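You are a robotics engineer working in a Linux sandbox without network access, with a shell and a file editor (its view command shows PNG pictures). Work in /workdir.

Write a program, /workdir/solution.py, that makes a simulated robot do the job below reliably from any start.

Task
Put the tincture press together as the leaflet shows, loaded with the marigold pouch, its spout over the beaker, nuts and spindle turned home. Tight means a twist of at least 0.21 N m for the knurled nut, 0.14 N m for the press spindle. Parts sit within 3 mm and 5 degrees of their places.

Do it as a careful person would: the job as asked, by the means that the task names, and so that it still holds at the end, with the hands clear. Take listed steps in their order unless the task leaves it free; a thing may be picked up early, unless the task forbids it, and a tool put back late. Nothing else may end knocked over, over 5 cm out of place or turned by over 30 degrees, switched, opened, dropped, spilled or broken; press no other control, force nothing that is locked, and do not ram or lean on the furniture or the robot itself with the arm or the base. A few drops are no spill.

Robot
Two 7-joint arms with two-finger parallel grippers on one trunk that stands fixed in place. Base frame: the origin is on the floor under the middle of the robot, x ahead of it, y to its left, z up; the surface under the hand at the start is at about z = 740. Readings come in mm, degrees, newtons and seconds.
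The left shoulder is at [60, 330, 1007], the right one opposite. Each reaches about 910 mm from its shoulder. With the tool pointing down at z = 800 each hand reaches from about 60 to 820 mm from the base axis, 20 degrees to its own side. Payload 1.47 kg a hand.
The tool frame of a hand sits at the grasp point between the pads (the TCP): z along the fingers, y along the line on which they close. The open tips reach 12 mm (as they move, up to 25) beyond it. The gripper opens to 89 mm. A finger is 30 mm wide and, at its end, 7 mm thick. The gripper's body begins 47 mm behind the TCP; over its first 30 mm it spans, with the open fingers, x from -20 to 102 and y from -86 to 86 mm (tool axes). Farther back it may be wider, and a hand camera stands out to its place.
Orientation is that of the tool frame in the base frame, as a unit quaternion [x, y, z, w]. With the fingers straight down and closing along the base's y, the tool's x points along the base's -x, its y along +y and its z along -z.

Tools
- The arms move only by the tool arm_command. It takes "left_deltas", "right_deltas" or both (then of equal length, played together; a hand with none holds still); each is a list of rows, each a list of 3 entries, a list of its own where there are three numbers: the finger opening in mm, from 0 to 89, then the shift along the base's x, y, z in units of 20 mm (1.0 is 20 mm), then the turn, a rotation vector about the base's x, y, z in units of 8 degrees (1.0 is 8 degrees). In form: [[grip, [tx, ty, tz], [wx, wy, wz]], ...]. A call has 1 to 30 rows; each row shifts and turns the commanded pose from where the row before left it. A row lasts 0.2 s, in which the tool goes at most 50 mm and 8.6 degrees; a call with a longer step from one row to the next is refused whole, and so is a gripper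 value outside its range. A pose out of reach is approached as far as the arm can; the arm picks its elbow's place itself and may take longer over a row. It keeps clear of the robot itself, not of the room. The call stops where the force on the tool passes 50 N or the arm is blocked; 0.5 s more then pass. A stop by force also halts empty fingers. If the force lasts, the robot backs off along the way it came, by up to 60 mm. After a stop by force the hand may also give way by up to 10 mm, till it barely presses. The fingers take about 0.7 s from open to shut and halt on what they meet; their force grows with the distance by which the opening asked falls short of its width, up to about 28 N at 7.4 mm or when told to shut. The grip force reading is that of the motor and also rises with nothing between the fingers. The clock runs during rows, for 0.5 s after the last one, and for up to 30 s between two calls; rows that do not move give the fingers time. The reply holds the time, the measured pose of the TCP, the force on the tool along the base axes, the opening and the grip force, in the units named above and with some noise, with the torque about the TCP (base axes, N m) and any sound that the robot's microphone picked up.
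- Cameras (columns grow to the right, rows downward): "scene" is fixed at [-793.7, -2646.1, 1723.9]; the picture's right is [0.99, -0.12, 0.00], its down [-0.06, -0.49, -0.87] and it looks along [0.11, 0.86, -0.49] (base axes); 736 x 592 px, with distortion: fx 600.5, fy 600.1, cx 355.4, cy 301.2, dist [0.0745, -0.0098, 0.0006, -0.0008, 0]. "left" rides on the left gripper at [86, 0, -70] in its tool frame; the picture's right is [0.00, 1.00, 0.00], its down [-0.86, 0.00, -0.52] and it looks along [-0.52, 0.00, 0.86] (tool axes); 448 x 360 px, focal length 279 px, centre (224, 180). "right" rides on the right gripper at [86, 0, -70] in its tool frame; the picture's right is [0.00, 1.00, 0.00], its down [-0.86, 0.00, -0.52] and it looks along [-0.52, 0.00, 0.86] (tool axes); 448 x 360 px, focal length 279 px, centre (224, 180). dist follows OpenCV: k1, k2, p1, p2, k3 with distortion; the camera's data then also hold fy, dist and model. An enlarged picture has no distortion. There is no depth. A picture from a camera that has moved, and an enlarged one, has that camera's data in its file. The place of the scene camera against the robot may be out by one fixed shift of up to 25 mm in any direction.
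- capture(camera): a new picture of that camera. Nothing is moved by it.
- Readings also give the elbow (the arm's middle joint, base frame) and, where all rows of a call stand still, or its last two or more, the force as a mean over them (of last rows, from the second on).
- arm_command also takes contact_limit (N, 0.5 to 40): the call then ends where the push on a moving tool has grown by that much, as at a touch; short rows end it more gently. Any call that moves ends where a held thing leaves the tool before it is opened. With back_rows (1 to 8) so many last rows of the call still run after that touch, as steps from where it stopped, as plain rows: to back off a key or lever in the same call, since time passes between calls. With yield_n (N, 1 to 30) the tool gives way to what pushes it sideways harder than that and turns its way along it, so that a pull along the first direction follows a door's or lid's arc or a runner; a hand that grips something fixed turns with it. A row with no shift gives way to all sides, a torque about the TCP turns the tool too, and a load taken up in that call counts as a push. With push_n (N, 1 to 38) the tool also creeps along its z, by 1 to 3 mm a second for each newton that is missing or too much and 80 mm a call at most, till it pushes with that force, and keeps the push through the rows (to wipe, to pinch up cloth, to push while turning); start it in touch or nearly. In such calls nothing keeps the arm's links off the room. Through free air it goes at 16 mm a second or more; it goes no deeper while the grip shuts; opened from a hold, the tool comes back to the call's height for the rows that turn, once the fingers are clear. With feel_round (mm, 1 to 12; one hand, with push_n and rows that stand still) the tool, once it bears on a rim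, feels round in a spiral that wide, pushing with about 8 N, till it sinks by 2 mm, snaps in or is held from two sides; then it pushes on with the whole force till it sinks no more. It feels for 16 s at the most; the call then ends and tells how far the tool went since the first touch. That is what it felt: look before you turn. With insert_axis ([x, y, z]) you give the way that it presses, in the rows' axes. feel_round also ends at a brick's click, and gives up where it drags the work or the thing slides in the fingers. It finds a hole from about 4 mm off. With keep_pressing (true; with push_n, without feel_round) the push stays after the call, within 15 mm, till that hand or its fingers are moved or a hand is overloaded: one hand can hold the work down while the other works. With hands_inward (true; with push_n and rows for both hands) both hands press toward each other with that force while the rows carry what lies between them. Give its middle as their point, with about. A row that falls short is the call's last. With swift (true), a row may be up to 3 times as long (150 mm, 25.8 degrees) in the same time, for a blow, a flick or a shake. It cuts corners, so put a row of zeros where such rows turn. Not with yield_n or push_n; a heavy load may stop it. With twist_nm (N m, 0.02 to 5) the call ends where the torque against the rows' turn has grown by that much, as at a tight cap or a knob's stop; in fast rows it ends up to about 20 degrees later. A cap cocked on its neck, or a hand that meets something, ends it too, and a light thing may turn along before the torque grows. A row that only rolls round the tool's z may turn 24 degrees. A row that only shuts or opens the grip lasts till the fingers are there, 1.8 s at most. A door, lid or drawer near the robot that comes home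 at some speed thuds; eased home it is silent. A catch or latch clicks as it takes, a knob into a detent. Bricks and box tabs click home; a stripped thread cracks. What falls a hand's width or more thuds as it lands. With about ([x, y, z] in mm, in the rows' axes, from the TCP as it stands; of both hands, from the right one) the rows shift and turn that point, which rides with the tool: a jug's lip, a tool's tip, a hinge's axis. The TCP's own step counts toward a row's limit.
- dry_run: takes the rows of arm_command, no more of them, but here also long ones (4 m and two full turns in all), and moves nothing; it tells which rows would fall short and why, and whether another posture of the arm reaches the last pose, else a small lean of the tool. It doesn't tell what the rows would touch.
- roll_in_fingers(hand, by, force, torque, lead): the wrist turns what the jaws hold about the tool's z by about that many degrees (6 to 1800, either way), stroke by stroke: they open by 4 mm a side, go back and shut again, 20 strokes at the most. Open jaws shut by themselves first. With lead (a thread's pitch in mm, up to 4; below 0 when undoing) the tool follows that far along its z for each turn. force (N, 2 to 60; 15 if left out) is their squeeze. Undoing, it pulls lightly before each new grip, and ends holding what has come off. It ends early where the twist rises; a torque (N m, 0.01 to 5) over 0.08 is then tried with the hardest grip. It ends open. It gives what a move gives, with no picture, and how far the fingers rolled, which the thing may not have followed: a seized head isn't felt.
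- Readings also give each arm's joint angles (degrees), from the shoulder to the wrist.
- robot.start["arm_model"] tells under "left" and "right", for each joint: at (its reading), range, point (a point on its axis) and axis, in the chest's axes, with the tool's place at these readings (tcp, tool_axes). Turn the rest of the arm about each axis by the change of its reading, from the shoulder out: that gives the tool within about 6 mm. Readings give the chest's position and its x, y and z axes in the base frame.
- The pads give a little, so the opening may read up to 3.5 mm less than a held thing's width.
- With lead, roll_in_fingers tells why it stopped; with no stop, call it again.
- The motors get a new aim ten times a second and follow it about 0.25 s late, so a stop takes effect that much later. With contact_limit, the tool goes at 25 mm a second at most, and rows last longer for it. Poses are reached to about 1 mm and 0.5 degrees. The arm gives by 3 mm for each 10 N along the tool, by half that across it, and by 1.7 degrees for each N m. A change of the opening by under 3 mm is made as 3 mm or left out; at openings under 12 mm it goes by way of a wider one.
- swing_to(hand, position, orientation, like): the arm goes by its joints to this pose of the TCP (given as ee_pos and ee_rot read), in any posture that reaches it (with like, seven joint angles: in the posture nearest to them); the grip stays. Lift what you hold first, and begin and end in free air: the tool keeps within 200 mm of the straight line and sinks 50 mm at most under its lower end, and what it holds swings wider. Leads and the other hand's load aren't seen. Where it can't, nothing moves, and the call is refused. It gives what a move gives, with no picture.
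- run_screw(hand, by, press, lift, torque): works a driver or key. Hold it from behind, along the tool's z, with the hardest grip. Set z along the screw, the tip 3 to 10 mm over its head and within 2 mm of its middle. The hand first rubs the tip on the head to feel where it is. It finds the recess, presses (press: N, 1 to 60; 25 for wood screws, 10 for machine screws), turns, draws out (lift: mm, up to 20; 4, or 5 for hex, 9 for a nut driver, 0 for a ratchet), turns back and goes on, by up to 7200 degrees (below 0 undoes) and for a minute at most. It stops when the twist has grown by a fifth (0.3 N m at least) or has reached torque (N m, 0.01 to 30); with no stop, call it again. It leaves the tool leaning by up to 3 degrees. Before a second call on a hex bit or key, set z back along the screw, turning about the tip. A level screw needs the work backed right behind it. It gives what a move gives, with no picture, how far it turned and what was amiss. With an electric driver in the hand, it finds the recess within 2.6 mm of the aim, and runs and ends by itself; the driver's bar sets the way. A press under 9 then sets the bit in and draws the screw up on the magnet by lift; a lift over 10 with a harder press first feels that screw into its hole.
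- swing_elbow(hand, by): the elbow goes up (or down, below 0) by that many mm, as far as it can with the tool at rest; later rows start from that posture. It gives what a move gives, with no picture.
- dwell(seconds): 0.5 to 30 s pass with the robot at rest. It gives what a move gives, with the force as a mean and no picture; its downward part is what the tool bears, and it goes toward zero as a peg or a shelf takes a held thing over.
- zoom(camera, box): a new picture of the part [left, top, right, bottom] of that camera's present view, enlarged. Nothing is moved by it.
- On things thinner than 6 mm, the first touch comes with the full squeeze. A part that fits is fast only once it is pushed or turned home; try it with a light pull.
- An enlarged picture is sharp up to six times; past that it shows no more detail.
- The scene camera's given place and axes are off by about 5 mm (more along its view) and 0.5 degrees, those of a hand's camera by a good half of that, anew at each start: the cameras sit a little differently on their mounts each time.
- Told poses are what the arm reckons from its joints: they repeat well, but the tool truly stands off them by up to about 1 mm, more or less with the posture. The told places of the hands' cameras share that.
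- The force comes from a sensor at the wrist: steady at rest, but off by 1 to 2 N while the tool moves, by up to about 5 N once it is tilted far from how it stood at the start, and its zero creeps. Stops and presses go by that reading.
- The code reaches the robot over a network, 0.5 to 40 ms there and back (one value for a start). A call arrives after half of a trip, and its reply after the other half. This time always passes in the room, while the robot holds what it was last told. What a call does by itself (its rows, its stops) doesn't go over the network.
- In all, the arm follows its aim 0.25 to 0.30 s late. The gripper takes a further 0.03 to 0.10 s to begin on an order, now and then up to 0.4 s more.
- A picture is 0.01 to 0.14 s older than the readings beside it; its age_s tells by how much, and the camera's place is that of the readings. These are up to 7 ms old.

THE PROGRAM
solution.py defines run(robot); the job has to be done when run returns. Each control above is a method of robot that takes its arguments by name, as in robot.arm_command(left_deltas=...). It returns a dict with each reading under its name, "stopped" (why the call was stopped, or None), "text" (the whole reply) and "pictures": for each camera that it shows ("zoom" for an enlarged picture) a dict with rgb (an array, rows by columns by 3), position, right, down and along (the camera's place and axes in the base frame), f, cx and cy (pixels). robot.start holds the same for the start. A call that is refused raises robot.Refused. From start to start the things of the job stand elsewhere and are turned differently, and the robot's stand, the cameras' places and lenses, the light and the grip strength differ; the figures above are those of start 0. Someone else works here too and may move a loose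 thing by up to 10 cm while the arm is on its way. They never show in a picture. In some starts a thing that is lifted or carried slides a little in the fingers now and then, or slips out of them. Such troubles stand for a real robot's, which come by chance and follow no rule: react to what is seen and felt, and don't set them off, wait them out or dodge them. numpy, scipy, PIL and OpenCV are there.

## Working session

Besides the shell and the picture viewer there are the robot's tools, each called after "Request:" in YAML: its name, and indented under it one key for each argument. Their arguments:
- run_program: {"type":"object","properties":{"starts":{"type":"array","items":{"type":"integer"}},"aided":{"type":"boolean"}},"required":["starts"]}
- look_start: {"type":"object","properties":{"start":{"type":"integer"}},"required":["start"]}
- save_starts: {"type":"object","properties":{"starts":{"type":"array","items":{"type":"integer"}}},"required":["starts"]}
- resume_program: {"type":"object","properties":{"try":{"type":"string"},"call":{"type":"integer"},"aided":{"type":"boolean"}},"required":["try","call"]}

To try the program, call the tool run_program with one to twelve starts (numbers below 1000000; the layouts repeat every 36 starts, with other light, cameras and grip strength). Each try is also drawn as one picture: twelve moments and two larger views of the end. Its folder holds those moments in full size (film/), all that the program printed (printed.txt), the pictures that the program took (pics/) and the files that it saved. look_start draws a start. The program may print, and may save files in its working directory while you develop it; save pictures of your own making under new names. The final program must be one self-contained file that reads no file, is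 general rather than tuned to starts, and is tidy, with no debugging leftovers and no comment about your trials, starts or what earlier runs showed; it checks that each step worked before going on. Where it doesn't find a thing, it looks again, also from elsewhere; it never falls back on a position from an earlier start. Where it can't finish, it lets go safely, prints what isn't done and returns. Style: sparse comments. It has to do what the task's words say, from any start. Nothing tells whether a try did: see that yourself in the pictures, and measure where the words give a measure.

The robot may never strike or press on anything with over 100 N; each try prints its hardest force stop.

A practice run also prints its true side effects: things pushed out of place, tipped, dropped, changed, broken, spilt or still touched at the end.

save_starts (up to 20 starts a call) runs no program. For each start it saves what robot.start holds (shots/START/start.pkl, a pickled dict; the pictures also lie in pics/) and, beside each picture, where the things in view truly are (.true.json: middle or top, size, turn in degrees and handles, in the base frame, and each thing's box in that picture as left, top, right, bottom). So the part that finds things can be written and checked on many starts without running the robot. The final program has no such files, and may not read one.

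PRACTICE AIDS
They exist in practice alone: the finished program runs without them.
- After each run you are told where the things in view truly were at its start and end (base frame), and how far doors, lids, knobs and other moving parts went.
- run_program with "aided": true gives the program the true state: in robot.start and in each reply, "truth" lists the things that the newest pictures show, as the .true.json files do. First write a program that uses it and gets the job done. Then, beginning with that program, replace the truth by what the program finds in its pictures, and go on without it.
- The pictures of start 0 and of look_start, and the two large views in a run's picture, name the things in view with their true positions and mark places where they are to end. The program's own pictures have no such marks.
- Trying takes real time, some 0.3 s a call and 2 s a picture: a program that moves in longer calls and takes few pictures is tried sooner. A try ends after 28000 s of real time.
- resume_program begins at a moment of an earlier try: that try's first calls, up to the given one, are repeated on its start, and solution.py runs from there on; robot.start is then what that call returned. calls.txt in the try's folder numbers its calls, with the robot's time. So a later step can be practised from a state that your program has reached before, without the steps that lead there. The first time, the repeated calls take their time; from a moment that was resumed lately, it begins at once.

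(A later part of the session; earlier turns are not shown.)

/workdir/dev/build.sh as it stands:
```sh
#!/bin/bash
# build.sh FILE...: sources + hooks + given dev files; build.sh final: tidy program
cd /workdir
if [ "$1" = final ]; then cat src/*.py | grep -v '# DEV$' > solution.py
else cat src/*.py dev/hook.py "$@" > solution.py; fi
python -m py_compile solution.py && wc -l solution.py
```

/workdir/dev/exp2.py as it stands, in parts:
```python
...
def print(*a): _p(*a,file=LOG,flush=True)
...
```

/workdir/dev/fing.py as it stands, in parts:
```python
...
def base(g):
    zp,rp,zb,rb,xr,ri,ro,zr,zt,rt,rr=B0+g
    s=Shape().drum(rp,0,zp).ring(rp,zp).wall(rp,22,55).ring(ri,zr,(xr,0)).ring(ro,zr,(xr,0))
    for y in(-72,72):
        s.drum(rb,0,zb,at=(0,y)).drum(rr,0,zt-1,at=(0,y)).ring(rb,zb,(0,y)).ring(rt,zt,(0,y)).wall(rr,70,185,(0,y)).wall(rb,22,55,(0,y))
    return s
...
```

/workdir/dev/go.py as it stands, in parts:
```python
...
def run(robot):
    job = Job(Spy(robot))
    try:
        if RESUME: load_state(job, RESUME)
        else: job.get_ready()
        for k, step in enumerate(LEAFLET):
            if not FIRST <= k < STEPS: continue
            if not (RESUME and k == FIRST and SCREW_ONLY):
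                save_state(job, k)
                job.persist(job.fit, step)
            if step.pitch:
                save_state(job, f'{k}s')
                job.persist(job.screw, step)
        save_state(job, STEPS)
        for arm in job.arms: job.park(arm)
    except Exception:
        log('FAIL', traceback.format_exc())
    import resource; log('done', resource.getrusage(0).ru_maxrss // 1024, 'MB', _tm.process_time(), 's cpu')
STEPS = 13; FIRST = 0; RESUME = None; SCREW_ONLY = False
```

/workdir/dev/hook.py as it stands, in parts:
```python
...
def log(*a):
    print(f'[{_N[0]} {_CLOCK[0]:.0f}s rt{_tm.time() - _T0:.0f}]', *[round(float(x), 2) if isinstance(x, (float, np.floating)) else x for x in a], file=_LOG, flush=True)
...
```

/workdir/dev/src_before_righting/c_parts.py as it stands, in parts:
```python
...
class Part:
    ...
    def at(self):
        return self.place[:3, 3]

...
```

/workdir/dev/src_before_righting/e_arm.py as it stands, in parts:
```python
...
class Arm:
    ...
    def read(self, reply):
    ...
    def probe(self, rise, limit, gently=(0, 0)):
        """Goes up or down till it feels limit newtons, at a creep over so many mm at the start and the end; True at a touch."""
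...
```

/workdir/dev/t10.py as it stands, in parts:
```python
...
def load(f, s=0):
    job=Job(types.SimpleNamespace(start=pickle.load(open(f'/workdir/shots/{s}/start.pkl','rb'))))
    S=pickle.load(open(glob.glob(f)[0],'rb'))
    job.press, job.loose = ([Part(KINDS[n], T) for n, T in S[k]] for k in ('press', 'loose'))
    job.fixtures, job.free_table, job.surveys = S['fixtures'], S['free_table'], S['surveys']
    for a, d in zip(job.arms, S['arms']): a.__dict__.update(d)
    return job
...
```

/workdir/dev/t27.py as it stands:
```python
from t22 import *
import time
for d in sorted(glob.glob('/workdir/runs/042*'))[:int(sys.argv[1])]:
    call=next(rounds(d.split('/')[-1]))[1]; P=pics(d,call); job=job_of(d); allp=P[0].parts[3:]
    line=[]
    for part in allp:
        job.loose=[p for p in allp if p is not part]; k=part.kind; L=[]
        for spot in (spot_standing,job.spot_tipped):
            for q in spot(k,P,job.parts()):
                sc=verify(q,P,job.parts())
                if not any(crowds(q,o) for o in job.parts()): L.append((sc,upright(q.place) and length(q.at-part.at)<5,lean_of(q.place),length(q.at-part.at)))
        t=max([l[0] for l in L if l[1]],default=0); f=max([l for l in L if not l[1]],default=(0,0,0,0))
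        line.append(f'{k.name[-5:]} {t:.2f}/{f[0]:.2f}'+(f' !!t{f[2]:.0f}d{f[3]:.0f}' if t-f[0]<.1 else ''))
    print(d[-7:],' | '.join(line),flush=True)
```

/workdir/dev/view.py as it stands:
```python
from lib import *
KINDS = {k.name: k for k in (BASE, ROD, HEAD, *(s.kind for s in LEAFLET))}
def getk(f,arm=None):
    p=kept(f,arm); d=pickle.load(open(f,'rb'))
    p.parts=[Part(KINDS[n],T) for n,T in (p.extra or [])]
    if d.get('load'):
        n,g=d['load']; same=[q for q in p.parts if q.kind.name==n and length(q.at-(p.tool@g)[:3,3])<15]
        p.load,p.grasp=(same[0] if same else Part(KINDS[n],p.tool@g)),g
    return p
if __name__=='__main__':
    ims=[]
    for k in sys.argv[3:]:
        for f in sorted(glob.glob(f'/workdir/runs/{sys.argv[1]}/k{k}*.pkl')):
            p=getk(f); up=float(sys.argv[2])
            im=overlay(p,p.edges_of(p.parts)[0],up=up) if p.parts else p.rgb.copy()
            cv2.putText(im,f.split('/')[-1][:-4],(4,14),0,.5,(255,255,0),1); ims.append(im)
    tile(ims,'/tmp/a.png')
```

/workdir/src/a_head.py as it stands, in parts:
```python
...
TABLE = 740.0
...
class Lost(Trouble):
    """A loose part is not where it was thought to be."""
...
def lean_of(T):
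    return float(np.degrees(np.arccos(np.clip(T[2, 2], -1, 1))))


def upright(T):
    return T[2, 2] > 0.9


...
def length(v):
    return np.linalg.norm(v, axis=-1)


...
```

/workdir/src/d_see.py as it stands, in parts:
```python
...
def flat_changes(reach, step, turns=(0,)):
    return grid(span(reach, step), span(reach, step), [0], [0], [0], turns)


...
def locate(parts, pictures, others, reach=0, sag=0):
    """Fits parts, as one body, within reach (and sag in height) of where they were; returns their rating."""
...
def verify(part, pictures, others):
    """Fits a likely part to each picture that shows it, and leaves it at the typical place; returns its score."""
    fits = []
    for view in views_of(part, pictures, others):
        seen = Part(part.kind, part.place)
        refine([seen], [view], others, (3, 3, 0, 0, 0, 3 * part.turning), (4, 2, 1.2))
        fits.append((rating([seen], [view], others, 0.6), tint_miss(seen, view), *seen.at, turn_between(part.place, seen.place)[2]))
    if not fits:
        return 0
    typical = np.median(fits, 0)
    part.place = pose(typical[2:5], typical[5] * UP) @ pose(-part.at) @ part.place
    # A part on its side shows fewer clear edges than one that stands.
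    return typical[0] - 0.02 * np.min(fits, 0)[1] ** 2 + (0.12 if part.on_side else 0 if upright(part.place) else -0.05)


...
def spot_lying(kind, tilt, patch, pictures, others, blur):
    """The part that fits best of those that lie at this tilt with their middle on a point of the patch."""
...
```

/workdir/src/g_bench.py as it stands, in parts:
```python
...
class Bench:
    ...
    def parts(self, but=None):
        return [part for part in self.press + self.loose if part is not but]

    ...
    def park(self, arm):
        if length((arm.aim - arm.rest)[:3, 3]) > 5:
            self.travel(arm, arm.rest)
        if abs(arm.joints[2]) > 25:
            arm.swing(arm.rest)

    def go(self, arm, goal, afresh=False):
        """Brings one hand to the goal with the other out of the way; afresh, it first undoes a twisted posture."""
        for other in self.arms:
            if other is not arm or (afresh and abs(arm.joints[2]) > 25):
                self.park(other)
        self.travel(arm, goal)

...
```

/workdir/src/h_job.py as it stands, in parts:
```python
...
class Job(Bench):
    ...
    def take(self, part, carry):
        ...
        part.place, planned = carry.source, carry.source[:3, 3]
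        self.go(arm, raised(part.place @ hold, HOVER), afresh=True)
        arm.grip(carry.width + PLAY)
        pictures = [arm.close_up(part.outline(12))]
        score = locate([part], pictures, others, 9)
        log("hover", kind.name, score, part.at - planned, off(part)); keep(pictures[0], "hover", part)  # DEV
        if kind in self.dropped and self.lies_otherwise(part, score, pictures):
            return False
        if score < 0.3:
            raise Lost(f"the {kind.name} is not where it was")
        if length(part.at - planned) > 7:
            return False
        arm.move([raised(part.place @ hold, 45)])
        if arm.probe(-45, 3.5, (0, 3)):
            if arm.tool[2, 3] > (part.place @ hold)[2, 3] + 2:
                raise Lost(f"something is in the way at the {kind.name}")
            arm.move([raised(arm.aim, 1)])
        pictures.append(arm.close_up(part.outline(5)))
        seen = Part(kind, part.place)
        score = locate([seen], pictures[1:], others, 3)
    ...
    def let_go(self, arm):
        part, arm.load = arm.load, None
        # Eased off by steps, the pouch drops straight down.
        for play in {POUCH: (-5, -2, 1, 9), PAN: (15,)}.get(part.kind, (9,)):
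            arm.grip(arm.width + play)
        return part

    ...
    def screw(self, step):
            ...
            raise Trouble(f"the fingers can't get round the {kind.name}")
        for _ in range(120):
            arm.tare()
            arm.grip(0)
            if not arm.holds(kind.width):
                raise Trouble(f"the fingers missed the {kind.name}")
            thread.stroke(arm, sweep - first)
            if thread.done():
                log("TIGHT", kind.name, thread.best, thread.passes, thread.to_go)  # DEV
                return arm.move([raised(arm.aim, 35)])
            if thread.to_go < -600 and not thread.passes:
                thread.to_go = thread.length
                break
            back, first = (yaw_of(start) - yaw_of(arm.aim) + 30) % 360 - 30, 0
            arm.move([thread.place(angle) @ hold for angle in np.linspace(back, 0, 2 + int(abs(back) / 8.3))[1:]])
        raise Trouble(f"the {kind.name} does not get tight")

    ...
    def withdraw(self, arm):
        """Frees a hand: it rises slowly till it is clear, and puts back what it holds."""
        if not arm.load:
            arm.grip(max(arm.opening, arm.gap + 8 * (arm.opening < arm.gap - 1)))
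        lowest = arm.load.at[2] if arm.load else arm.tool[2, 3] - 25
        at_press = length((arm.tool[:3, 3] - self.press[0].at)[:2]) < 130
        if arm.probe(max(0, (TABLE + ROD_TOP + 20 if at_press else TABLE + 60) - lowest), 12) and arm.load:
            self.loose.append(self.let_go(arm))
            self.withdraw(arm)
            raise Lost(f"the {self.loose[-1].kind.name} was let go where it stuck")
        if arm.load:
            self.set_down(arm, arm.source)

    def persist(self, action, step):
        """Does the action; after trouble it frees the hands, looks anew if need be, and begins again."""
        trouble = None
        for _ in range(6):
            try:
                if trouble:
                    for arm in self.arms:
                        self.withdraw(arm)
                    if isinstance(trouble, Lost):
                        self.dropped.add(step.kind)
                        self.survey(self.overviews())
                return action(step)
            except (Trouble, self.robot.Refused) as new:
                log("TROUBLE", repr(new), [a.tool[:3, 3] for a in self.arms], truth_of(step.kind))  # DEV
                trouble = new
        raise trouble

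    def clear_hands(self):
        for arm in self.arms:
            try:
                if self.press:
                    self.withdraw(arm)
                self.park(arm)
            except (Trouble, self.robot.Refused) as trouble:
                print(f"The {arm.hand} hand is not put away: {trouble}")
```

```bash
cd /workdir && cat > dev/ed.py <<'E'
def sub(f,a,b,n=1):
    f='/workdir/src/'+f; s=open(f).read(); assert s.count(a)==n,(f,a,s.count(a)); open(f,'w').write(s.replace(a,b))
E
cd dev; python - <<'E'
from ed import sub
sub('d_see.py','''    # A part on its side shows fewer clear edges than one that stands.
    return typical[0] - 0.02 * np.min(fits, 0)[1] ** 2 + (0.12 if part.on_side else 0 if upright(part.place) else -0.05)
''','''    # A part on its side shows fewer clear edges than one that stands; one that is turned over looks much like it.
    allowance = 0 if upright(part.place) else 0.12 if lean_of(part.place) < 110 else -0.18
    return typical[0] - 0.02 * np.min(fits, 0)[1] ** 2 + allowance
''')
E
(python t27.py 8 > /tmp/t27.txt &) ; cat > t28.py <<'E'
from view import *
for a in sys.argv[1:]:
    s,call,name=a.split(':'); f=glob.glob(f'/workdir/runs/042_start{s}/k*_{call}_hover.pkl')[0]
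    p=getk(f); part=p.parts[0]; kind=part.kind; fits=[(locate([part],[p],[],9),lean_of(part.place))]
    patch=part.middle+flat_changes(14,2)[:,:3]
    for lie in (0,*kind.lies):
        o=spot_lying(kind,lie,patch,[p],[],1.5); fits.append((locate([o],[p],[],3),lie))
    print(a,kind.name,[(round(float(a),2),round(b)) for a,b in fits])
E
grep -E "hover (drain|marigold|knurled|pressing)" ../runs/042_start*/log.txt | cut -c1-200
```

```text
../runs/042_start0/log.txt:[633 529s rt595] hover pressing plate 0.9 [-0.38  0.08  0.  ] ERR [ 0.2 -0.4  0. ] yaw -169.0 tilt 0/0.0 true [621. 145. 740.]
../runs/042_start17/log.txt:[538 416s rt472] hover pressing plate 0.91 [-1.   -0.92  0.  ] ERR [-0.1  0.8  0. ] yaw -144.0 tilt 0/0.0 true [423.  51. 740.]
../runs/042_start19/log.txt:[1378 1023s rt1063] hover marigold pouch 0.56 [-0.28  0.13  0.  ] ERR [-0.1 -0.3  0. ] yaw 161.0 tilt 0/0.0 true [520. 465. 740.]
../runs/042_start19/log.txt:[1578 1164s rt1182] hover marigold pouch 0.54 [ 0.32 -0.1   0.  ] LYING err [ 0.4 -0.1  0. ] tilt 180/0.0 yaw 79.0/0 centre [530.0, 305.0, 761.0]
../runs/042_start20/log.txt:[328 257s rt306] hover drain plate 0.91 [-0.67 -0.2   0.  ] ERR [-0.2  0.6  0. ] yaw 107.0 tilt 0/0.0 true [705. 251. 740.]
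../runs/042_start20/log.txt:[405 327s rt387] hover drain plate 0.17 [ 0.47 -0.31  0.  ] LYING err [ 34.  -44.9 -63. ] tilt 120/0.0 yaw -27.0/0 centre [525.0, 238.0, 809.0]
../runs/042_start20/log.txt:[409 334s rt393] hover drain plate 0.09 [-9.66 -6.37  0.  ] LYING err [ 37.  -45.1 -43. ] tilt 120/90.0 yaw -27.0/114 centre [525.0, 238.0, 809.0]
../runs/042_start20/log.txt:[475 380s rt444] hover drain plate 0.17 [0.06 0.2  0.  ] 
../runs/042_start20/log.txt:[479 387s rt452] hover drain plate 0.21 [-10.1    6.44   0.  ] 
../runs/042_start20/log.txt:[546 436s rt503] hover drain plate 0.17 [1.09 0.11 0.  ] 
../runs/042_start20/log.txt:[852 684s rt754] hover pressing plate 0.91 [ 0.22 -0.06  0.  ] ERR [ 0.1 -0.3  0. ] yaw -95.0 tilt 0/0.0 true [676. -39. 740.]
../runs/042_start20/log.txt:[929 758s rt823] hover pressing plate 0.58 [1.93 1.82 0.  ] LYING err [139.8  54.   -4. ] tilt 131/180.0 yaw 13.0/0 centre [473.0, 73.0, 756.0]
../runs/042_start20/log.txt:[1123 886s rt937] hover pressing plate 0.61 [0.46 1.2  0.  ] LYING err [141.4  57.2  -4. ] tilt 131/180.0 yaw 13.0/0 centre [473.0, 73.0, 756.0]
../runs/042_start20/log.txt:[1256 978s rt1018] hover pressing plate 0.55 [9.99 1.78 0.  ] LYING err [147.5  55.1  -4. ] tilt 131/180.0 yaw 13.0/0 centre [473.0, 73.0, 756.0]
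../runs/042_start20/log.txt:[1325 1036s rt1071] hover pressing plate 0.59 [2.11 1.47 0.  ] LYING err [141.5  57.4  -4. ] tilt 131/180.0 yaw 13.0/0 centre [473.0, 73.0, 756.0]
../runs/042_start24/log.txt:[1248 905s rt968] hover knurled nut 0.83 [0.53 0.96 0.  ] ERR [ 0.5 -0.   0. ] yaw -79.0 tilt 0/0.0 true [ 301. -199.  740.]
../runs/042_start27/log.txt:[607 478s rt518] hover knurled nut 0.81 [0.74 0.22 0.  ] ERR [-0.1  0.3  0. ] yaw -123.0 tilt 0/0.0 true [455.  -4. 740.]
../runs/042_start27/log.txt:[685 552s rt601] hover knurled nut 0.8 [ 0.43 -0.62  0.  ] ERR [-0.5  0.7  0. ] yaw 112.0 tilt 0/0.0 true [ 553. -182.  740.]
../runs/042_start4/log.txt:[266 237s rt277] hover knurled nut 0.85 [ 0.1  -0.07  0.  ] ERR [ 0.5 -0.7  0. ] yaw -68.0 tilt 0/0.0 true [305.  92. 740.]
../runs/042_start4/log.txt:[665 618s rt653] hover marigold pouch 0.65 [-0.46  0.2   0.  ] ERR [-0.6  0.7  0. ] yaw 75.0 tilt 0/0.0 true [537. 264. 740.]
../runs/042_start4/log.txt:[743 696s rt725] hover marigold pouch 0.36 [1.52 9.21 0.  ] LYING err [ 0.8  1.3 -2. ] tilt 90/180.0 yaw 64.0/0 centre [571.0, 224.0, 763.0]
../runs/042_start4/log.txt:[749 707s rt732] hover marigold pouch 0.36 [ 1.57 -0.83  0.  ] LYING err [ 2.3  0.5 -2. ] tilt 90/180.0 yaw 64.0/0 centre [571.0, 224.0, 763.0]
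../runs/042_start4/log.txt:[755 716s rt738] hover marigold pouch 0.36 [-2.23  6.16  0.  ] LYING err [ 0.2  5.5 -2. ] tilt 90/0.0 yaw 64.0/0 centre [571.0, 224.0, 763.0]
../runs/042_start4/log.txt:[761 726s rt747] hover marigold pouch 0.55 [0.55 0.26 0.  ] LYING err [1.6 0.9 0.5] tilt 90/90.0 yaw 64.0/-30 centre [571.0, 224.0, 763.0]
../runs/042_start4/log.txt:[835 785s rt805] hover marigold pouch 0.41 [0.58 0.73 0.  ] LYING err [ 3.  -1.1 -2. ] tilt 90/180.0 yaw 42.0/0 centre [577.0, 301.0, 763.0]
../runs/042_start6/log.txt:[185 149s rt182] hover knurled nut 0.84 [-0.92  0.22  0.  ] ERR [-0.6 -0.3  0. ] yaw 94.0 tilt 0/0.0 true [ 358. -155.  740.]
../runs/042_start6/log.txt:[261 215s rt259] hover knurled nut 0.59 [-1.77 -0.65  0.  ] ERR [-0.6 -0.6  0. ] yaw 75.0 tilt 0/0.0 true [ 537. -214.  740.]
../runs/042_start6/log.txt:[419 344s rt392] hover marigold pouch 0.61 [-0.52 -0.4   0.  ] ERR [ 0.2 -0.7  0. ] yaw 16.0 tilt 0/0.0 true [590. 192. 740.]
../runs/042_start6/log.txt:[616 486s rt555] hover marigold pouch 0.27 [-2.49 -0.42  0.  ] LYING err [-1.8 -4.1 -2. ] tilt 90/0.0 yaw 42.0/0 centre [493.0, 229.0, 763.0]
../runs/042_start6/log.txt:[622 495s rt562] hover marigold pouch 0.72 [ 0.27 -0.22  0.  ] LYING err [ 0.6 -0.3  0.5] tilt 90/90.0 yaw 42.0/-48 centre [493.0, 229.0, 763.0]
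../runs/042_start6/log.txt:[824 635s rt707] hover marigold pouch 0.65 [-0.22  0.2   0.  ] ERR [-0.2 -0.5  0. ] yaw 37.0 tilt 0/0.0 true [661. 221. 740.]
```

```bash
cd /workdir/dev; python t28.py 20:405:x 20:475:x 4:743:x 4:835:x 6:616:x 20:328:x 27:685:x 20:852:x 19:1578:x 6:824:x 24:1248:x; sleep 150; cat /tmp/t27.txt
```

```text
20:405:x drain plate [(0.17, 0), (0.17, 0), (0.23, 90), (0.68, 180)]
20:475:x drain plate [(0.17, 0), (0.17, 0), (0.24, 90), (0.69, 180)]
4:743:x marigold pouch [(0.3, 180), (0.36, 0), (0.46, 90)]
4:835:x marigold pouch [(0.38, 180), (0.36, 0), (0.6, 90)]
6:616:x marigold pouch [(0.27, 0), (0.27, 0), (0.58, 90)]
20:328:x drain plate [(0.91, 0), (0.91, 0), (0.22, 90), (0.8, 180)]
27:685:x knurled nut [(0.8, 0), (0.8, 0), (0.33, 90), (0.58, 180)]
20:852:x pressing plate [(0.91, 0), (0.91, 0), (0.39, 131), (0.48, 180)]
19:1578:x marigold pouch [(0.54, 0), (0.53, 0), (0.33, 90)]
6:824:x marigold pouch [(0.65, 0), (0.65, 0), (0.29, 90)]
24:1248:x knurled nut [(0.83, 0), (0.83, 0), (0.33, 90), (0.67, 180)]
_start0 ssbar 0.84/-0.08 | plate 0.80/0.58 | asket 0.80/0.36 | d nut 0.77/0.47 | d nut 0.77/0.49 | plate 0.77/0.13 | e pan 0.77/0.18 |  tube 0.68/0.17 |  tube 0.67/0.17 | eaker 0.66/0.36 | indle 0.64/0.22 | pouch 0.63/0.27 | wheel 0.58/0.06
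start17 ssbar 0.84/-0.01 | asket 0.84/0.40 | d nut 0.82/0.51 | e pan 0.80/0.18 | plate 0.79/0.50 | d nut 0.78/0.46 |  tube 0.76/0.09 | plate 0.73/0.40 | wheel 0.72/0.07 |  tube 0.64/0.09 | pouch 0.60/0.23 | eaker 0.58/0.29 | indle 0.55/0.05
start19 ssbar 0.83/0.10 | e pan 0.82/0.16 | plate 0.81/0.64 | asket 0.79/0.19 | d nut 0.77/0.50 | plate 0.71/0.52 |  tube 0.71/0.24 | wheel 0.70/0.08 | d nut 0.68/0.41 |  tube 0.64/0.24 | indle 0.61/0.18 | eaker 0.60/0.37 | pouch 0.56/0.42
start20 plate 0.81/0.63 | asket 0.80/0.35 | d nut 0.80/0.51 | d nut 0.80/0.51 | e pan 0.79/0.26 | plate 0.79/0.35 |  tube 0.71/0.18 |  tube 0.69/0.18 | eaker 0.65/0.29 | pouch 0.64/0.32 | indle 0.61/0.28 | ssbar 0.58/-0.08 | wheel 0.56/0.04
start24 asket 0.83/0.37 | plate 0.82/0.65 | e pan 0.80/0.18 | d nut 0.80/0.47 | plate 0.80/0.52 | ssbar 0.74/0.02 | pouch 0.66/0.37 | indle 0.65/0.47 |  tube 0.75/0.36 |  tube 0.64/0.36 | eaker 0.62/0.15 | wheel 0.59/0.05 | d nut 0.50/0.43 !!t180d16
start27 ssbar 0.84/-0.12 | plate 0.82/0.62 | plate 0.80/0.49 | asket 0.80/0.33 | d nut 0.79/0.46 | d nut 0.79/0.49 | e pan 0.74/0.16 | wheel 0.73/0.05 |  tube 0.69/0.06 | pouch 0.67/0.42 |  tube 0.67/0.06 | eaker 0.59/0.32 | indle 0.56/0.25
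_start4 asket 0.82/0.51 | plate 0.80/0.64 | d nut 0.79/0.48 | e pan 0.76/0.28 |  tube 0.74/0.45 | wheel 0.73/0.05 | ssbar 0.73/0.13 | plate 0.72/0.53 |  tube 0.70/0.45 | pouch 0.65/0.39 | indle 0.64/0.30 | eaker 0.59/0.37 | d nut 0.51/0.43 !!t180d16
```

```bash
cd /workdir/dev; python - <<'E'
from ed import sub
sub('h_job.py','''        if score < 0.3:
            raise Lost(f"the {kind.name} is not where it was")
''','''        if score < 0.3:
            self.loose.remove(part)
            raise Lost(f"the {kind.name} is not where it was")
''')
sub('h_job.py','''                log("TIGHT", kind.name, thread.best, thread.passes, thread.to_go)  # DEV
''','''                log("TIGHT", kind.name, thread.best, thread.passes, thread.to_go)  # DEV
                if thread.best < step.tight:
                    print(f"The fingers slip over the {kind.name} at {thread.best:.2f} N m; it may not be tight.")
''')
sub('h_job.py','''        at_press = length((arm.tool[:3, 3] - self.press[0].at)[:2]) < 130
''','''        at_press = any(length((arm.tool[:3, 3] - base.at)[:2]) < 130 for base in self.press[:1])
''')
sub('h_job.py','''        trouble = None
        for _ in range(6):
''','''        trouble = None
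        for _ in range(8):
''')
sub('h_job.py','''    def clear_hands(self):
        for arm in self.arms:
            try:
                if self.press:
                    self.withdraw(arm)
                self.park(arm)
            except (Trouble, self.robot.Refused) as trouble:
                print(f"The {arm.hand} hand is not put away: {trouble}")
''','''    def unload(self, arm):
        """Lowers what a hand still holds till it rests on something, and lets go."""
        if arm.load:
            arm.probe(TABLE - 5 - arm.load.at[2], 3)
            self.loose.append(self.let_go(arm))
            self.withdraw(arm)

    def clear_hands(self):
        for action, arm in itertools.product((self.withdraw, self.unload, self.park), self.arms):
            try:
                action(arm)
            except (Trouble, self.robot.Refused) as trouble:
                print(f"While putting the {arm.hand} hand away: {trouble}.")
''')
E
cd /workdir; python - <<'E'
s=open('dev/go.py').read()
s=s.replace("        for arm in job.arms: job.park(arm)\n    except Exception:\n        log('FAIL', traceback.format_exc())\n","    except Exception:\n        log('FAIL', traceback.format_exc())\n    job.clear_hands()\n")
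open('dev/go.py','w').write(s)
E
cat dev/go.py; dev/build.sh dev/go.py; cd dev; cat t17.py
```

```text
import traceback
def run(robot):
    job = Job(Spy(robot))
    try:
        if RESUME: load_state(job, RESUME)
        else: job.get_ready()
        for k, step in enumerate(LEAFLET):
            if not FIRST <= k < STEPS: continue
            if not (RESUME and k == FIRST and SCREW_ONLY):
                save_state(job, k)
                job.persist(job.fit, step)
            if step.pitch:
                save_state(job, f'{k}s')
                job.persist(job.screw, step)
        save_state(job, STEPS)
    except Exception:
        log('FAIL', traceback.format_exc())
    job.clear_hands()
    import resource; log('done', resource.getrusage(0).ru_maxrss // 1024, 'MB', _tm.process_time(), 's cpu')
STEPS = 13; FIRST = 0; RESUME = None; SCREW_ONLY = False
1935 solution.py
from t10 import *
import time
def hop(job,arm,goal):
    arm.aim=route(arm,goal,job.prisms())[-1]
import lib
for f in sorted(sum((glob.glob(f'/workdir/runs/{a}/state_0_*') for a in sys.argv[1:]),[])):
    job=load(f); line=f'{f.split("/")[3]} {job.press[0].at[:2].astype(int)} F{len(job.fixtures)} '; t0=time.process_time(); cost=[0]
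    lib.log=lambda *a: cost.__setitem__(0,a[3]) if a[0]=='PLAN' else None
    for st in LEAFLET:
        k=st.kind
        if st.onto is HEAD: job.press.append(Part(HEAD,raised(job.press[-1].place,99)@spin(20)))
        try:
            for _ in range(3):
                part,c,direct=job.plan(st); arm=c.arm; arm.gap=arm.opening=c.width+PLAY
                if cost[0]>60 or not direct: line+=f"{k.name.split()[-1][:4]} {arm.hand[0]}{tool_angles(c.hold)[1]:.0f} w{c.width}:{cost[0]:.0f}{'' if direct else ' RELAY'+str(c.target[:2,3].astype(int))} "
                for a in job.arms: a.aim=a.rest
                if direct:
                    over=raised(c.target,job.rise(st))@c.hold; g=job.guides(st)
                    for stand in ([stood_back(over)] if len(g)==1 else [stood_back(pose((r.at-over[:3,3])*(1,1,0))@over) for r in g]): hop(job,arm,stand)
                    hop(job,arm,raised(c.target,st.depth+25)@c.hold)
                hop(job,arm,raised(c.source@c.hold,HOVER))
                job.loose.remove(part); arm.load,arm.grasp=part,inverse(c.hold); arm.gap=arm.opening=c.width; arm.aim=raised(c.source@c.hold,k.lift)
                if direct: hop(job,arm,stood_back(over)); hop(job,arm,over)
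                else: hop(job,arm,raised(c.target,k.lift)@c.hold)
                arm.load=None; part.place=raised(c.target,-st.sink*direct); (job.press if direct else job.loose).append(part)
                if direct: break
            if st.pitch:
                a,start,sweep=best_stroke(job.arms,part,job.prisms(but=part))
                if sweep<100: line+=f'sweep {k.name[-3:]} {a.hand[0]}{sweep} '
                a.aim=a.rest; hop(job,a,raised(start,35+st.sink))
        except Trouble as e:
            line+=f'!!! {k.name}: {e} '
            for a in job.arms: a.load=None
            job.press.append(Part(k,raised(job.seat(st),-st.sink)))
    print(line,f'{time.process_time()-t0:.0f}s',flush=True)
```

Request:
run_program:
  starts: [19,20,21,23,24,25,26,27,28]
  aided: true

```text
start 19: the program ran to its end; ended at 1510 s after 1009 calls; force stops 0; side effects: none; picture: runs/043_start19/film.png
truly, at the start (base frame, mm): small beaker middle [386.0, -52.0, 759.0], turned -152.0 degrees; juice pan middle [425.0, 280.0, 750.0], turned 3.0 degrees; drain plate middle [594.0, 228.0, 746.0], turned -146.0 degrees; press basket middle [666.0, 16.0, 771.0], turned 143.0 degrees; marigold pouch middle [520.0, 465.0, 761.0], turned 161.0 degrees; pressing plate middle [354.0, 36.0, 752.0], turned 84.0 degrees; spacer tube middle [588.0, -155.0, 804.0], turned -90.0 degrees; spacer tube middle [588.0, -210.0, 804.0], turned -90.0 degrees; crossbar middle [458.0, -148.0, 752.0], turned 17.0 degrees; handwheel middle [469.0, -290.0, 750.0], turned -65.0 degrees; knurled nut middle [669.0, -191.0, 748.0], turned -170.0 degrees; knurled nut middle [411.0, -382.0, 748.0], turned -33.0 degrees; press spindle middle [588.0, -280.0, 802.0], turned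 -90.0 degrees; press base middle [526.0, 20.0, 846.0], turned -90.0 degrees; leaflet middle [828.0, 78.0, 873.0], turned -89.0 degrees
truly, at the end (base frame, mm): small beaker middle [478.0, 21.0, 773.0], turned -92.0 degrees; juice pan middle [546.0, 21.0, 808.0], turned -90.0 degrees; press basket middle [558.0, 21.0, 833.0], turned 124.0 degrees; marigold pouch middle [561.0, 21.0, 835.0], turned 146.0 degrees; pressing plate middle [557.0, 20.0, 868.0], turned 79.0 degrees; spacer tube middle [558.0, 92.0, 859.0], turned -120.0 degrees; spacer tube middle [557.0, -51.0, 859.0], turned -110.0 degrees; crossbar middle [558.0, 20.0, 927.0], turned -91.0 degrees; handwheel middle [558.0, 20.0, 978.0], turned 174.0 degrees; knurled nut middle [558.0, 92.0, 939.0], turned -137.0 degrees; knurled nut middle [558.0, -52.0, 939.0], turned -76.0 degrees; press spindle middle [558.0, 20.0, 927.0], turned 173.0 degrees

start 20: the program ran to its end; ended at 1415 s after 984 calls; force stops 0; side effects: none; picture: runs/043_start20/film.png
truly, at the start (base frame, mm): small beaker middle [669.0, 33.0, 759.0], turned 79.0 degrees; juice pan middle [421.0, 143.0, 750.0], turned 13.0 degrees; drain plate middle [705.0, 251.0, 746.0], turned 107.0 degrees; press basket middle [616.0, 124.0, 771.0], turned -32.0 degrees; marigold pouch middle [498.0, 284.0, 761.0], turned -52.0 degrees; pressing plate middle [676.0, -39.0, 752.0], turned -95.0 degrees; spacer tube middle [588.0, -255.0, 804.0], turned -90.0 degrees; spacer tube middle [588.0, -310.0, 804.0], turned -90.0 degrees; crossbar middle [422.0, -278.0, 752.0], turned -122.0 degrees; handwheel middle [457.0, -503.0, 750.0], turned 117.0 degrees; knurled nut middle [346.0, -66.0, 748.0], turned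 -104.0 degrees; knurled nut middle [688.0, -250.0, 748.0], turned 44.0 degrees; press spindle middle [588.0, -380.0, 802.0], turned -90.0 degrees; press base middle [526.0, -80.0, 846.0], turned -90.0 degrees; leaflet middle [863.0, -43.0, 873.0], turned -90.0 degrees
truly, at the end (base frame, mm): small beaker middle [479.0, -80.0, 773.0], turned 138.0 degrees; juice pan middle [546.0, -80.0, 808.0], turned -90.0 degrees; press basket middle [558.0, -80.0, 833.0], turned -34.0 degrees; marigold pouch middle [559.0, -79.0, 835.0], turned 179.0 degrees; pressing plate middle [558.0, -79.0, 868.0], turned -95.0 degrees; spacer tube middle [558.0, -152.0, 859.0], turned -79.0 degrees; spacer tube middle [558.0, -8.0, 859.0], turned -179.0 degrees; crossbar middle [558.0, -80.0, 927.0], turned -90.0 degrees; handwheel middle [559.0, -80.0, 978.0], turned -173.0 degrees; knurled nut middle [558.0, -8.0, 939.0], turned -108.0 degrees; knurled nut middle [558.0, -152.0, 939.0], turned 87.0 degrees; press spindle middle [558.0, -80.0, 927.0], turned 6.0 degrees

start 21: the program ran to its end; ended at 1410 s after 920 calls; force stops 0; side effects: none; picture: runs/043_start21/film.png
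truly, at the start (base frame, mm): small beaker middle [697.0, -80.0, 759.0], turned -18.0 degrees; juice pan middle [390.0, 359.0, 750.0], turned -18.0 degrees; drain plate middle [558.0, 266.0, 746.0], turned 3.0 degrees; press basket middle [669.0, 134.0, 771.0], turned -129.0 degrees; marigold pouch middle [636.0, 361.0, 761.0], turned 101.0 degrees; pressing plate middle [351.0, -53.0, 752.0], turned -43.0 degrees; spacer tube middle [588.0, -105.0, 804.0], turned -90.0 degrees; spacer tube middle [588.0, -160.0, 804.0], turned -90.0 degrees; crossbar middle [734.0, -236.0, 752.0], turned 76.0 degrees; handwheel middle [510.0, -313.0, 750.0], turned -60.0 degrees; knurled nut middle [471.0, 224.0, 748.0], turned -112.0 degrees; knurled nut middle [488.0, -139.0, 748.0], turned -160.0 degrees; press spindle middle [588.0, -230.0, 802.0], turned -90.0 degrees; press base middle [526.0, 70.0, 846.0], turned -90.0 degrees
truly, at the end (base frame, mm): small beaker middle [479.0, 71.0, 773.0], turned 22.0 degrees; juice pan middle [547.0, 70.0, 808.0], turned -90.0 degrees; press basket middle [559.0, 70.0, 833.0], turned -178.0 degrees; marigold pouch middle [558.0, 68.0, 835.0], turned 10.0 degrees; pressing plate middle [558.0, 70.0, 868.0], turned -34.0 degrees; spacer tube middle [558.0, 142.0, 859.0], turned -130.0 degrees; spacer tube middle [558.0, -2.0, 859.0], turned -120.0 degrees; crossbar middle [558.0, 71.0, 927.0], turned 90.0 degrees; handwheel middle [557.0, 71.0, 978.0], turned -178.0 degrees; knurled nut middle [558.0, -2.0, 939.0], turned -106.0 degrees; knurled nut middle [558.0, 142.0, 939.0], turned 157.0 degrees; press spindle middle [558.0, 71.0, 927.0], turned -88.0 degrees

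start 23: the program ran to its end; ended at 1529 s after 1067 calls; force stops 0; side effects: none; picture: runs/043_start23/film.png
truly, at the start (base frame, mm): small beaker middle [552.0, 80.0, 759.0], turned -170.0 degrees; juice pan middle [557.0, 309.0, 750.0], turned 140.0 degrees; drain plate middle [818.0, -88.0, 746.0], turned -52.0 degrees; press basket middle [749.0, 223.0, 771.0], turned 13.0 degrees; marigold pouch middle [739.0, 462.0, 761.0], turned 42.0 degrees; pressing plate middle [766.0, 348.0, 752.0], turned 42.0 degrees; spacer tube middle [738.0, -155.0, 804.0], turned -90.0 degrees; spacer tube middle [738.0, -210.0, 804.0], turned -90.0 degrees; crossbar middle [649.0, -243.0, 752.0], turned -118.0 degrees; handwheel middle [480.0, -226.0, 750.0], turned 117.0 degrees; knurled nut middle [517.0, -121.0, 748.0], turned 19.0 degrees; knurled nut middle [507.0, -70.0, 748.0], turned -11.0 degrees; press spindle middle [738.0, -280.0, 802.0], turned -90.0 degrees; press base middle [676.0, 20.0, 846.0], turned -90.0 degrees
truly, at the end (base frame, mm): small beaker middle [629.0, 20.0, 773.0], turned -140.0 degrees; juice pan middle [697.0, 20.0, 808.0], turned -90.0 degrees; press basket middle [710.0, 21.0, 833.0], turned 74.0 degrees; pressing plate middle [709.0, 21.0, 868.0], turned -38.0 degrees; spacer tube middle [708.0, -52.0, 859.0], turned -131.0 degrees; spacer tube middle [708.0, 92.0, 859.0], turned -139.0 degrees; crossbar middle [708.0, 21.0, 927.0], turned -90.0 degrees; handwheel middle [708.0, 21.0, 978.0], turned 170.0 degrees; knurled nut middle [708.0, 92.0, 939.0], turned 56.0 degrees; knurled nut middle [708.0, -52.0, 939.0], turned 66.0 degrees; press spindle middle [708.0, 21.0, 927.0], turned -101.0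 degrees

start 24: the program ran to its end; ended at 1499 s after 1042 calls; force stops 0; side effects: none; picture: runs/043_start24/film.png
truly, at the start (base frame, mm): small beaker middle [567.0, -111.0, 759.0], turned 13.0 degrees; juice pan middle [309.0, 275.0, 750.0], turned 0.0 degrees; drain plate middle [267.0, 101.0, 746.0], turned 7.0 degrees; press basket middle [530.0, 218.0, 771.0], turned -84.0 degrees; marigold pouch middle [489.0, 360.0, 761.0], turned -97.0 degrees; pressing plate middle [265.0, -35.0, 752.0], turned 43.0 degrees; spacer tube middle [488.0, -155.0, 804.0], turned -90.0 degrees; spacer tube middle [488.0, -210.0, 804.0], turned -90.0 degrees; crossbar middle [384.0, -309.0, 752.0], turned -107.0 degrees; handwheel middle [271.0, -283.0, 750.0], turned -164.0 degrees; knurled nut middle [574.0, 17.0, 748.0], turned 160.0 degrees; knurled nut middle [301.0, -199.0, 748.0], turned -79.0 degrees; press spindle middle [488.0, -280.0, 802.0], turned -90.0 degrees; press base middle [426.0, 20.0, 846.0], turned -90.0 degrees; leaflet middle [731.0, 79.0, 873.0], turned -84.0 degrees
truly, at the end (base frame, mm): small beaker middle [379.0, 21.0, 773.0], turned -57.0 degrees; juice pan middle [447.0, 20.0, 808.0], turned -90.0 degrees; press basket middle [459.0, 20.0, 833.0], turned -73.0 degrees; pressing plate middle [459.0, 21.0, 868.0], turned 42.0 degrees; spacer tube middle [458.0, 92.0, 859.0], turned -67.0 degrees; spacer tube middle [458.0, -52.0, 859.0], turned -12.0 degrees; crossbar middle [458.0, 21.0, 927.0], turned 90.0 degrees; handwheel middle [458.0, 21.0, 978.0], turned -92.0 degrees; knurled nut middle [458.0, -52.0, 939.0], turned 57.0 degrees; knurled nut middle [458.0, 92.0, 939.0], turned -37.0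 degrees; press spindle middle [458.0, 21.0, 927.0], turned 1.0 degrees

start 25: the program ran to its end; ended at 1515 s after 989 calls; force stops 0; side effects: none; picture: runs/043_start25/film.png
truly, at the start (base frame, mm): small beaker middle [541.0, -57.0, 759.0], turned 27.0 degrees; juice pan middle [524.0, 303.0, 750.0], turned -88.0 degrees; drain plate middle [717.0, 265.0, 746.0], turned -27.0 degrees; press basket middle [815.0, 194.0, 771.0], turned -96.0 degrees; marigold pouch middle [637.0, 318.0, 761.0], turned 83.0 degrees; pressing plate middle [539.0, 104.0, 752.0], turned 89.0 degrees; spacer tube middle [738.0, -155.0, 804.0], turned -90.0 degrees; spacer tube middle [738.0, -210.0, 804.0], turned -90.0 degrees; crossbar middle [621.0, -316.0, 752.0], turned -98.0 degrees; handwheel middle [770.0, -386.0, 750.0], turned -140.0 degrees; knurled nut middle [528.0, -154.0, 748.0], turned 159.0 degrees; knurled nut middle [519.0, -316.0, 748.0], turned 93.0 degrees; press spindle middle [738.0, -280.0, 802.0], turned -90.0 degrees; press base middle [676.0, 20.0, 846.0], turned -90.0 degrees
truly, at the end (base frame, mm): small beaker middle [629.0, 19.0, 773.0], turned 137.0 degrees; juice pan middle [696.0, 20.0, 808.0], turned -90.0 degrees; press basket middle [709.0, 20.0, 833.0], turned -67.0 degrees; pressing plate middle [709.0, 20.0, 868.0], turned 139.0 degrees; spacer tube middle [708.0, -52.0, 859.0], turned -137.0 degrees; spacer tube middle [708.0, 92.0, 859.0], turned -138.0 degrees; crossbar middle [708.0, 21.0, 927.0], turned -90.0 degrees; handwheel middle [707.0, 20.0, 978.0], turned -91.0 degrees; knurled nut middle [708.0, 92.0, 939.0], turned -133.0 degrees; knurled nut middle [708.0, -52.0, 939.0], turned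 -164.0 degrees; press spindle middle [708.0, 21.0, 927.0], turned -2.0 degrees

start 26: the program ran to its end; ended at 1473 s after 956 calls; force stops 0; side effects: none; picture: runs/043_start26/film.png
truly, at the start (base frame, mm): small beaker middle [347.0, -225.0, 759.0], turned -4.0 degrees; juice pan middle [396.0, 139.0, 750.0], turned -2.0 degrees; drain plate middle [727.0, 172.0, 746.0], turned -140.0 degrees; press basket middle [551.0, 207.0, 771.0], turned 98.0 degrees; marigold pouch middle [398.0, 275.0, 761.0], turned -75.0 degrees; pressing plate middle [610.0, 76.0, 752.0], turned -49.0 degrees; spacer tube middle [588.0, -255.0, 804.0], turned -90.0 degrees; spacer tube middle [588.0, -310.0, 804.0], turned -90.0 degrees; crossbar middle [482.0, -341.0, 752.0], turned -66.0 degrees; handwheel middle [343.0, -354.0, 750.0], turned 135.0 degrees; knurled nut middle [336.0, -57.0, 748.0], turned -139.0 degrees; knurled nut middle [483.0, -511.0, 748.0], turned -125.0 degrees; press spindle middle [588.0, -380.0, 802.0], turned -90.0 degrees; press base middle [526.0, -80.0, 846.0], turned -90.0 degrees; leaflet middle [804.0, -146.0, 873.0], turned -82.0 degrees
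truly, at the end (base frame, mm): small beaker middle [478.0, -80.0, 773.0], turned 66.0 degrees; juice pan middle [547.0, -80.0, 808.0], turned -90.0 degrees; drain plate middle [558.0, -81.0, 808.0], turned -170.0 degrees; press basket middle [559.0, -81.0, 833.0], turned 97.0 degrees; marigold pouch middle [561.0, -80.0, 835.0], turned -12.0 degrees; pressing plate middle [559.0, -80.0, 868.0], turned -39.0 degrees; spacer tube middle [558.0, -152.0, 859.0], turned -79.0 degrees; spacer tube middle [558.0, -8.0, 859.0], turned -180.0 degrees; crossbar middle [558.0, -80.0, 927.0], turned 90.0 degrees; handwheel middle [559.0, -80.0, 978.0], turned -90.0 degrees; knurled nut middle [558.0, -152.0, 939.0], turned 171.0 degrees; knurled nut middle [558.0, -8.0, 939.0], turned -69.0 degrees; press spindle middle [558.0, -80.0, 927.0], turned 3.0 degrees

start 27: the program ran to its end; ended at 1451 s after 977 calls; force stops 0; side effects: none; picture: runs/043_start27/film.png
truly, at the start (base frame, mm): small beaker middle [693.0, -261.0, 759.0], turned 8.0 degrees; juice pan middle [506.0, 237.0, 750.0], turned -92.0 degrees; drain plate middle [742.0, 38.0, 746.0], turned 126.0 degrees; press basket middle [649.0, 204.0, 771.0], turned -49.0 degrees; marigold pouch middle [761.0, 324.0, 761.0], turned 147.0 degrees; pressing plate middle [741.0, -85.0, 752.0], turned -32.0 degrees; spacer tube middle [638.0, -205.0, 804.0], turned -90.0 degrees; spacer tube middle [638.0, -260.0, 804.0], turned -90.0 degrees; crossbar middle [481.0, -358.0, 752.0], turned -52.0 degrees; handwheel middle [738.0, -355.0, 750.0], turned -8.0 degrees; knurled nut middle [455.0, -4.0, 748.0], turned -123.0 degrees; knurled nut middle [553.0, -182.0, 748.0], turned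 112.0 degrees; press spindle middle [638.0, -330.0, 802.0], turned -90.0 degrees; press base middle [576.0, -30.0, 846.0], turned -90.0 degrees
truly, at the end (base frame, mm): small beaker middle [527.0, -30.0, 773.0], turned -13.0 degrees; juice pan middle [596.0, -29.0, 808.0], turned -90.0 degrees; press basket middle [607.0, -29.0, 833.0], turned -49.0 degrees; pressing plate middle [608.0, -29.0, 868.0], turned -22.0 degrees; spacer tube middle [607.0, -102.0, 859.0], turned -108.0 degrees; spacer tube middle [609.0, 42.0, 859.0], turned -150.0 degrees; crossbar middle [608.0, -30.0, 927.0], turned 90.0 degrees; handwheel middle [609.0, -30.0, 978.0], turned 73.0 degrees; knurled nut middle [608.0, -102.0, 939.0], turned 90.0 degrees; knurled nut middle [608.0, 42.0, 939.0], turned 58.0 degrees; press spindle middle [608.0, -30.0, 927.0], turned -108.0 degrees

start 28: the program ran to its end; ended at 1499 s after 1058 calls; force stops 0; side effects: none; picture: runs/043_start28/film.png
truly, at the start (base frame, mm): small beaker middle [574.0, 32.0, 759.0], turned -57.0 degrees; juice pan middle [337.0, 254.0, 750.0], turned 179.0 degrees; drain plate middle [481.0, 218.0, 746.0], turned -76.0 degrees; press basket middle [576.0, 263.0, 771.0], turned 18.0 degrees; marigold pouch middle [468.0, 382.0, 761.0], turned 73.0 degrees; pressing plate middle [283.0, 85.0, 752.0], turned 85.0 degrees; spacer tube middle [488.0, -155.0, 804.0], turned -90.0 degrees; spacer tube middle [488.0, -210.0, 804.0], turned -90.0 degrees; crossbar middle [326.0, -196.0, 752.0], turned 162.0 degrees; handwheel middle [570.0, -267.0, 750.0], turned 87.0 degrees; knurled nut middle [264.0, -280.0, 748.0], turned 157.0 degrees; knurled nut middle [278.0, -23.0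, 748.0], turned 26.0 degrees; press spindle middle [488.0, -280.0, 802.0], turned -90.0 degrees; press base middle [426.0, 20.0, 846.0], turned -90.0 degrees
truly, at the end (base frame, mm): small beaker middle [378.0, 20.0, 773.0], turned -130.0 degrees; juice pan middle [446.0, 20.0, 808.0], turned -90.0 degrees; press basket middle [459.0, 19.0, 833.0], turned -42.0 degrees; pressing plate middle [459.0, 20.0, 868.0], turned 45.0 degrees; spacer tube middle [458.0, 92.0, 859.0], turned -79.0 degrees; spacer tube middle [458.0, -51.0, 859.0], turned -14.0 degrees; crossbar middle [458.0, 20.0, 927.0], turned 90.0 degrees; handwheel middle [458.0, 20.0, 978.0], turned -178.0 degrees; knurled nut middle [458.0, -52.0, 939.0], turned 102.0 degrees; knurled nut middle [458.0, 92.0, 939.0], turned 22.0 degrees; press spindle middle [458.0, 20.0, 927.0], turned 0.0 degrees
```

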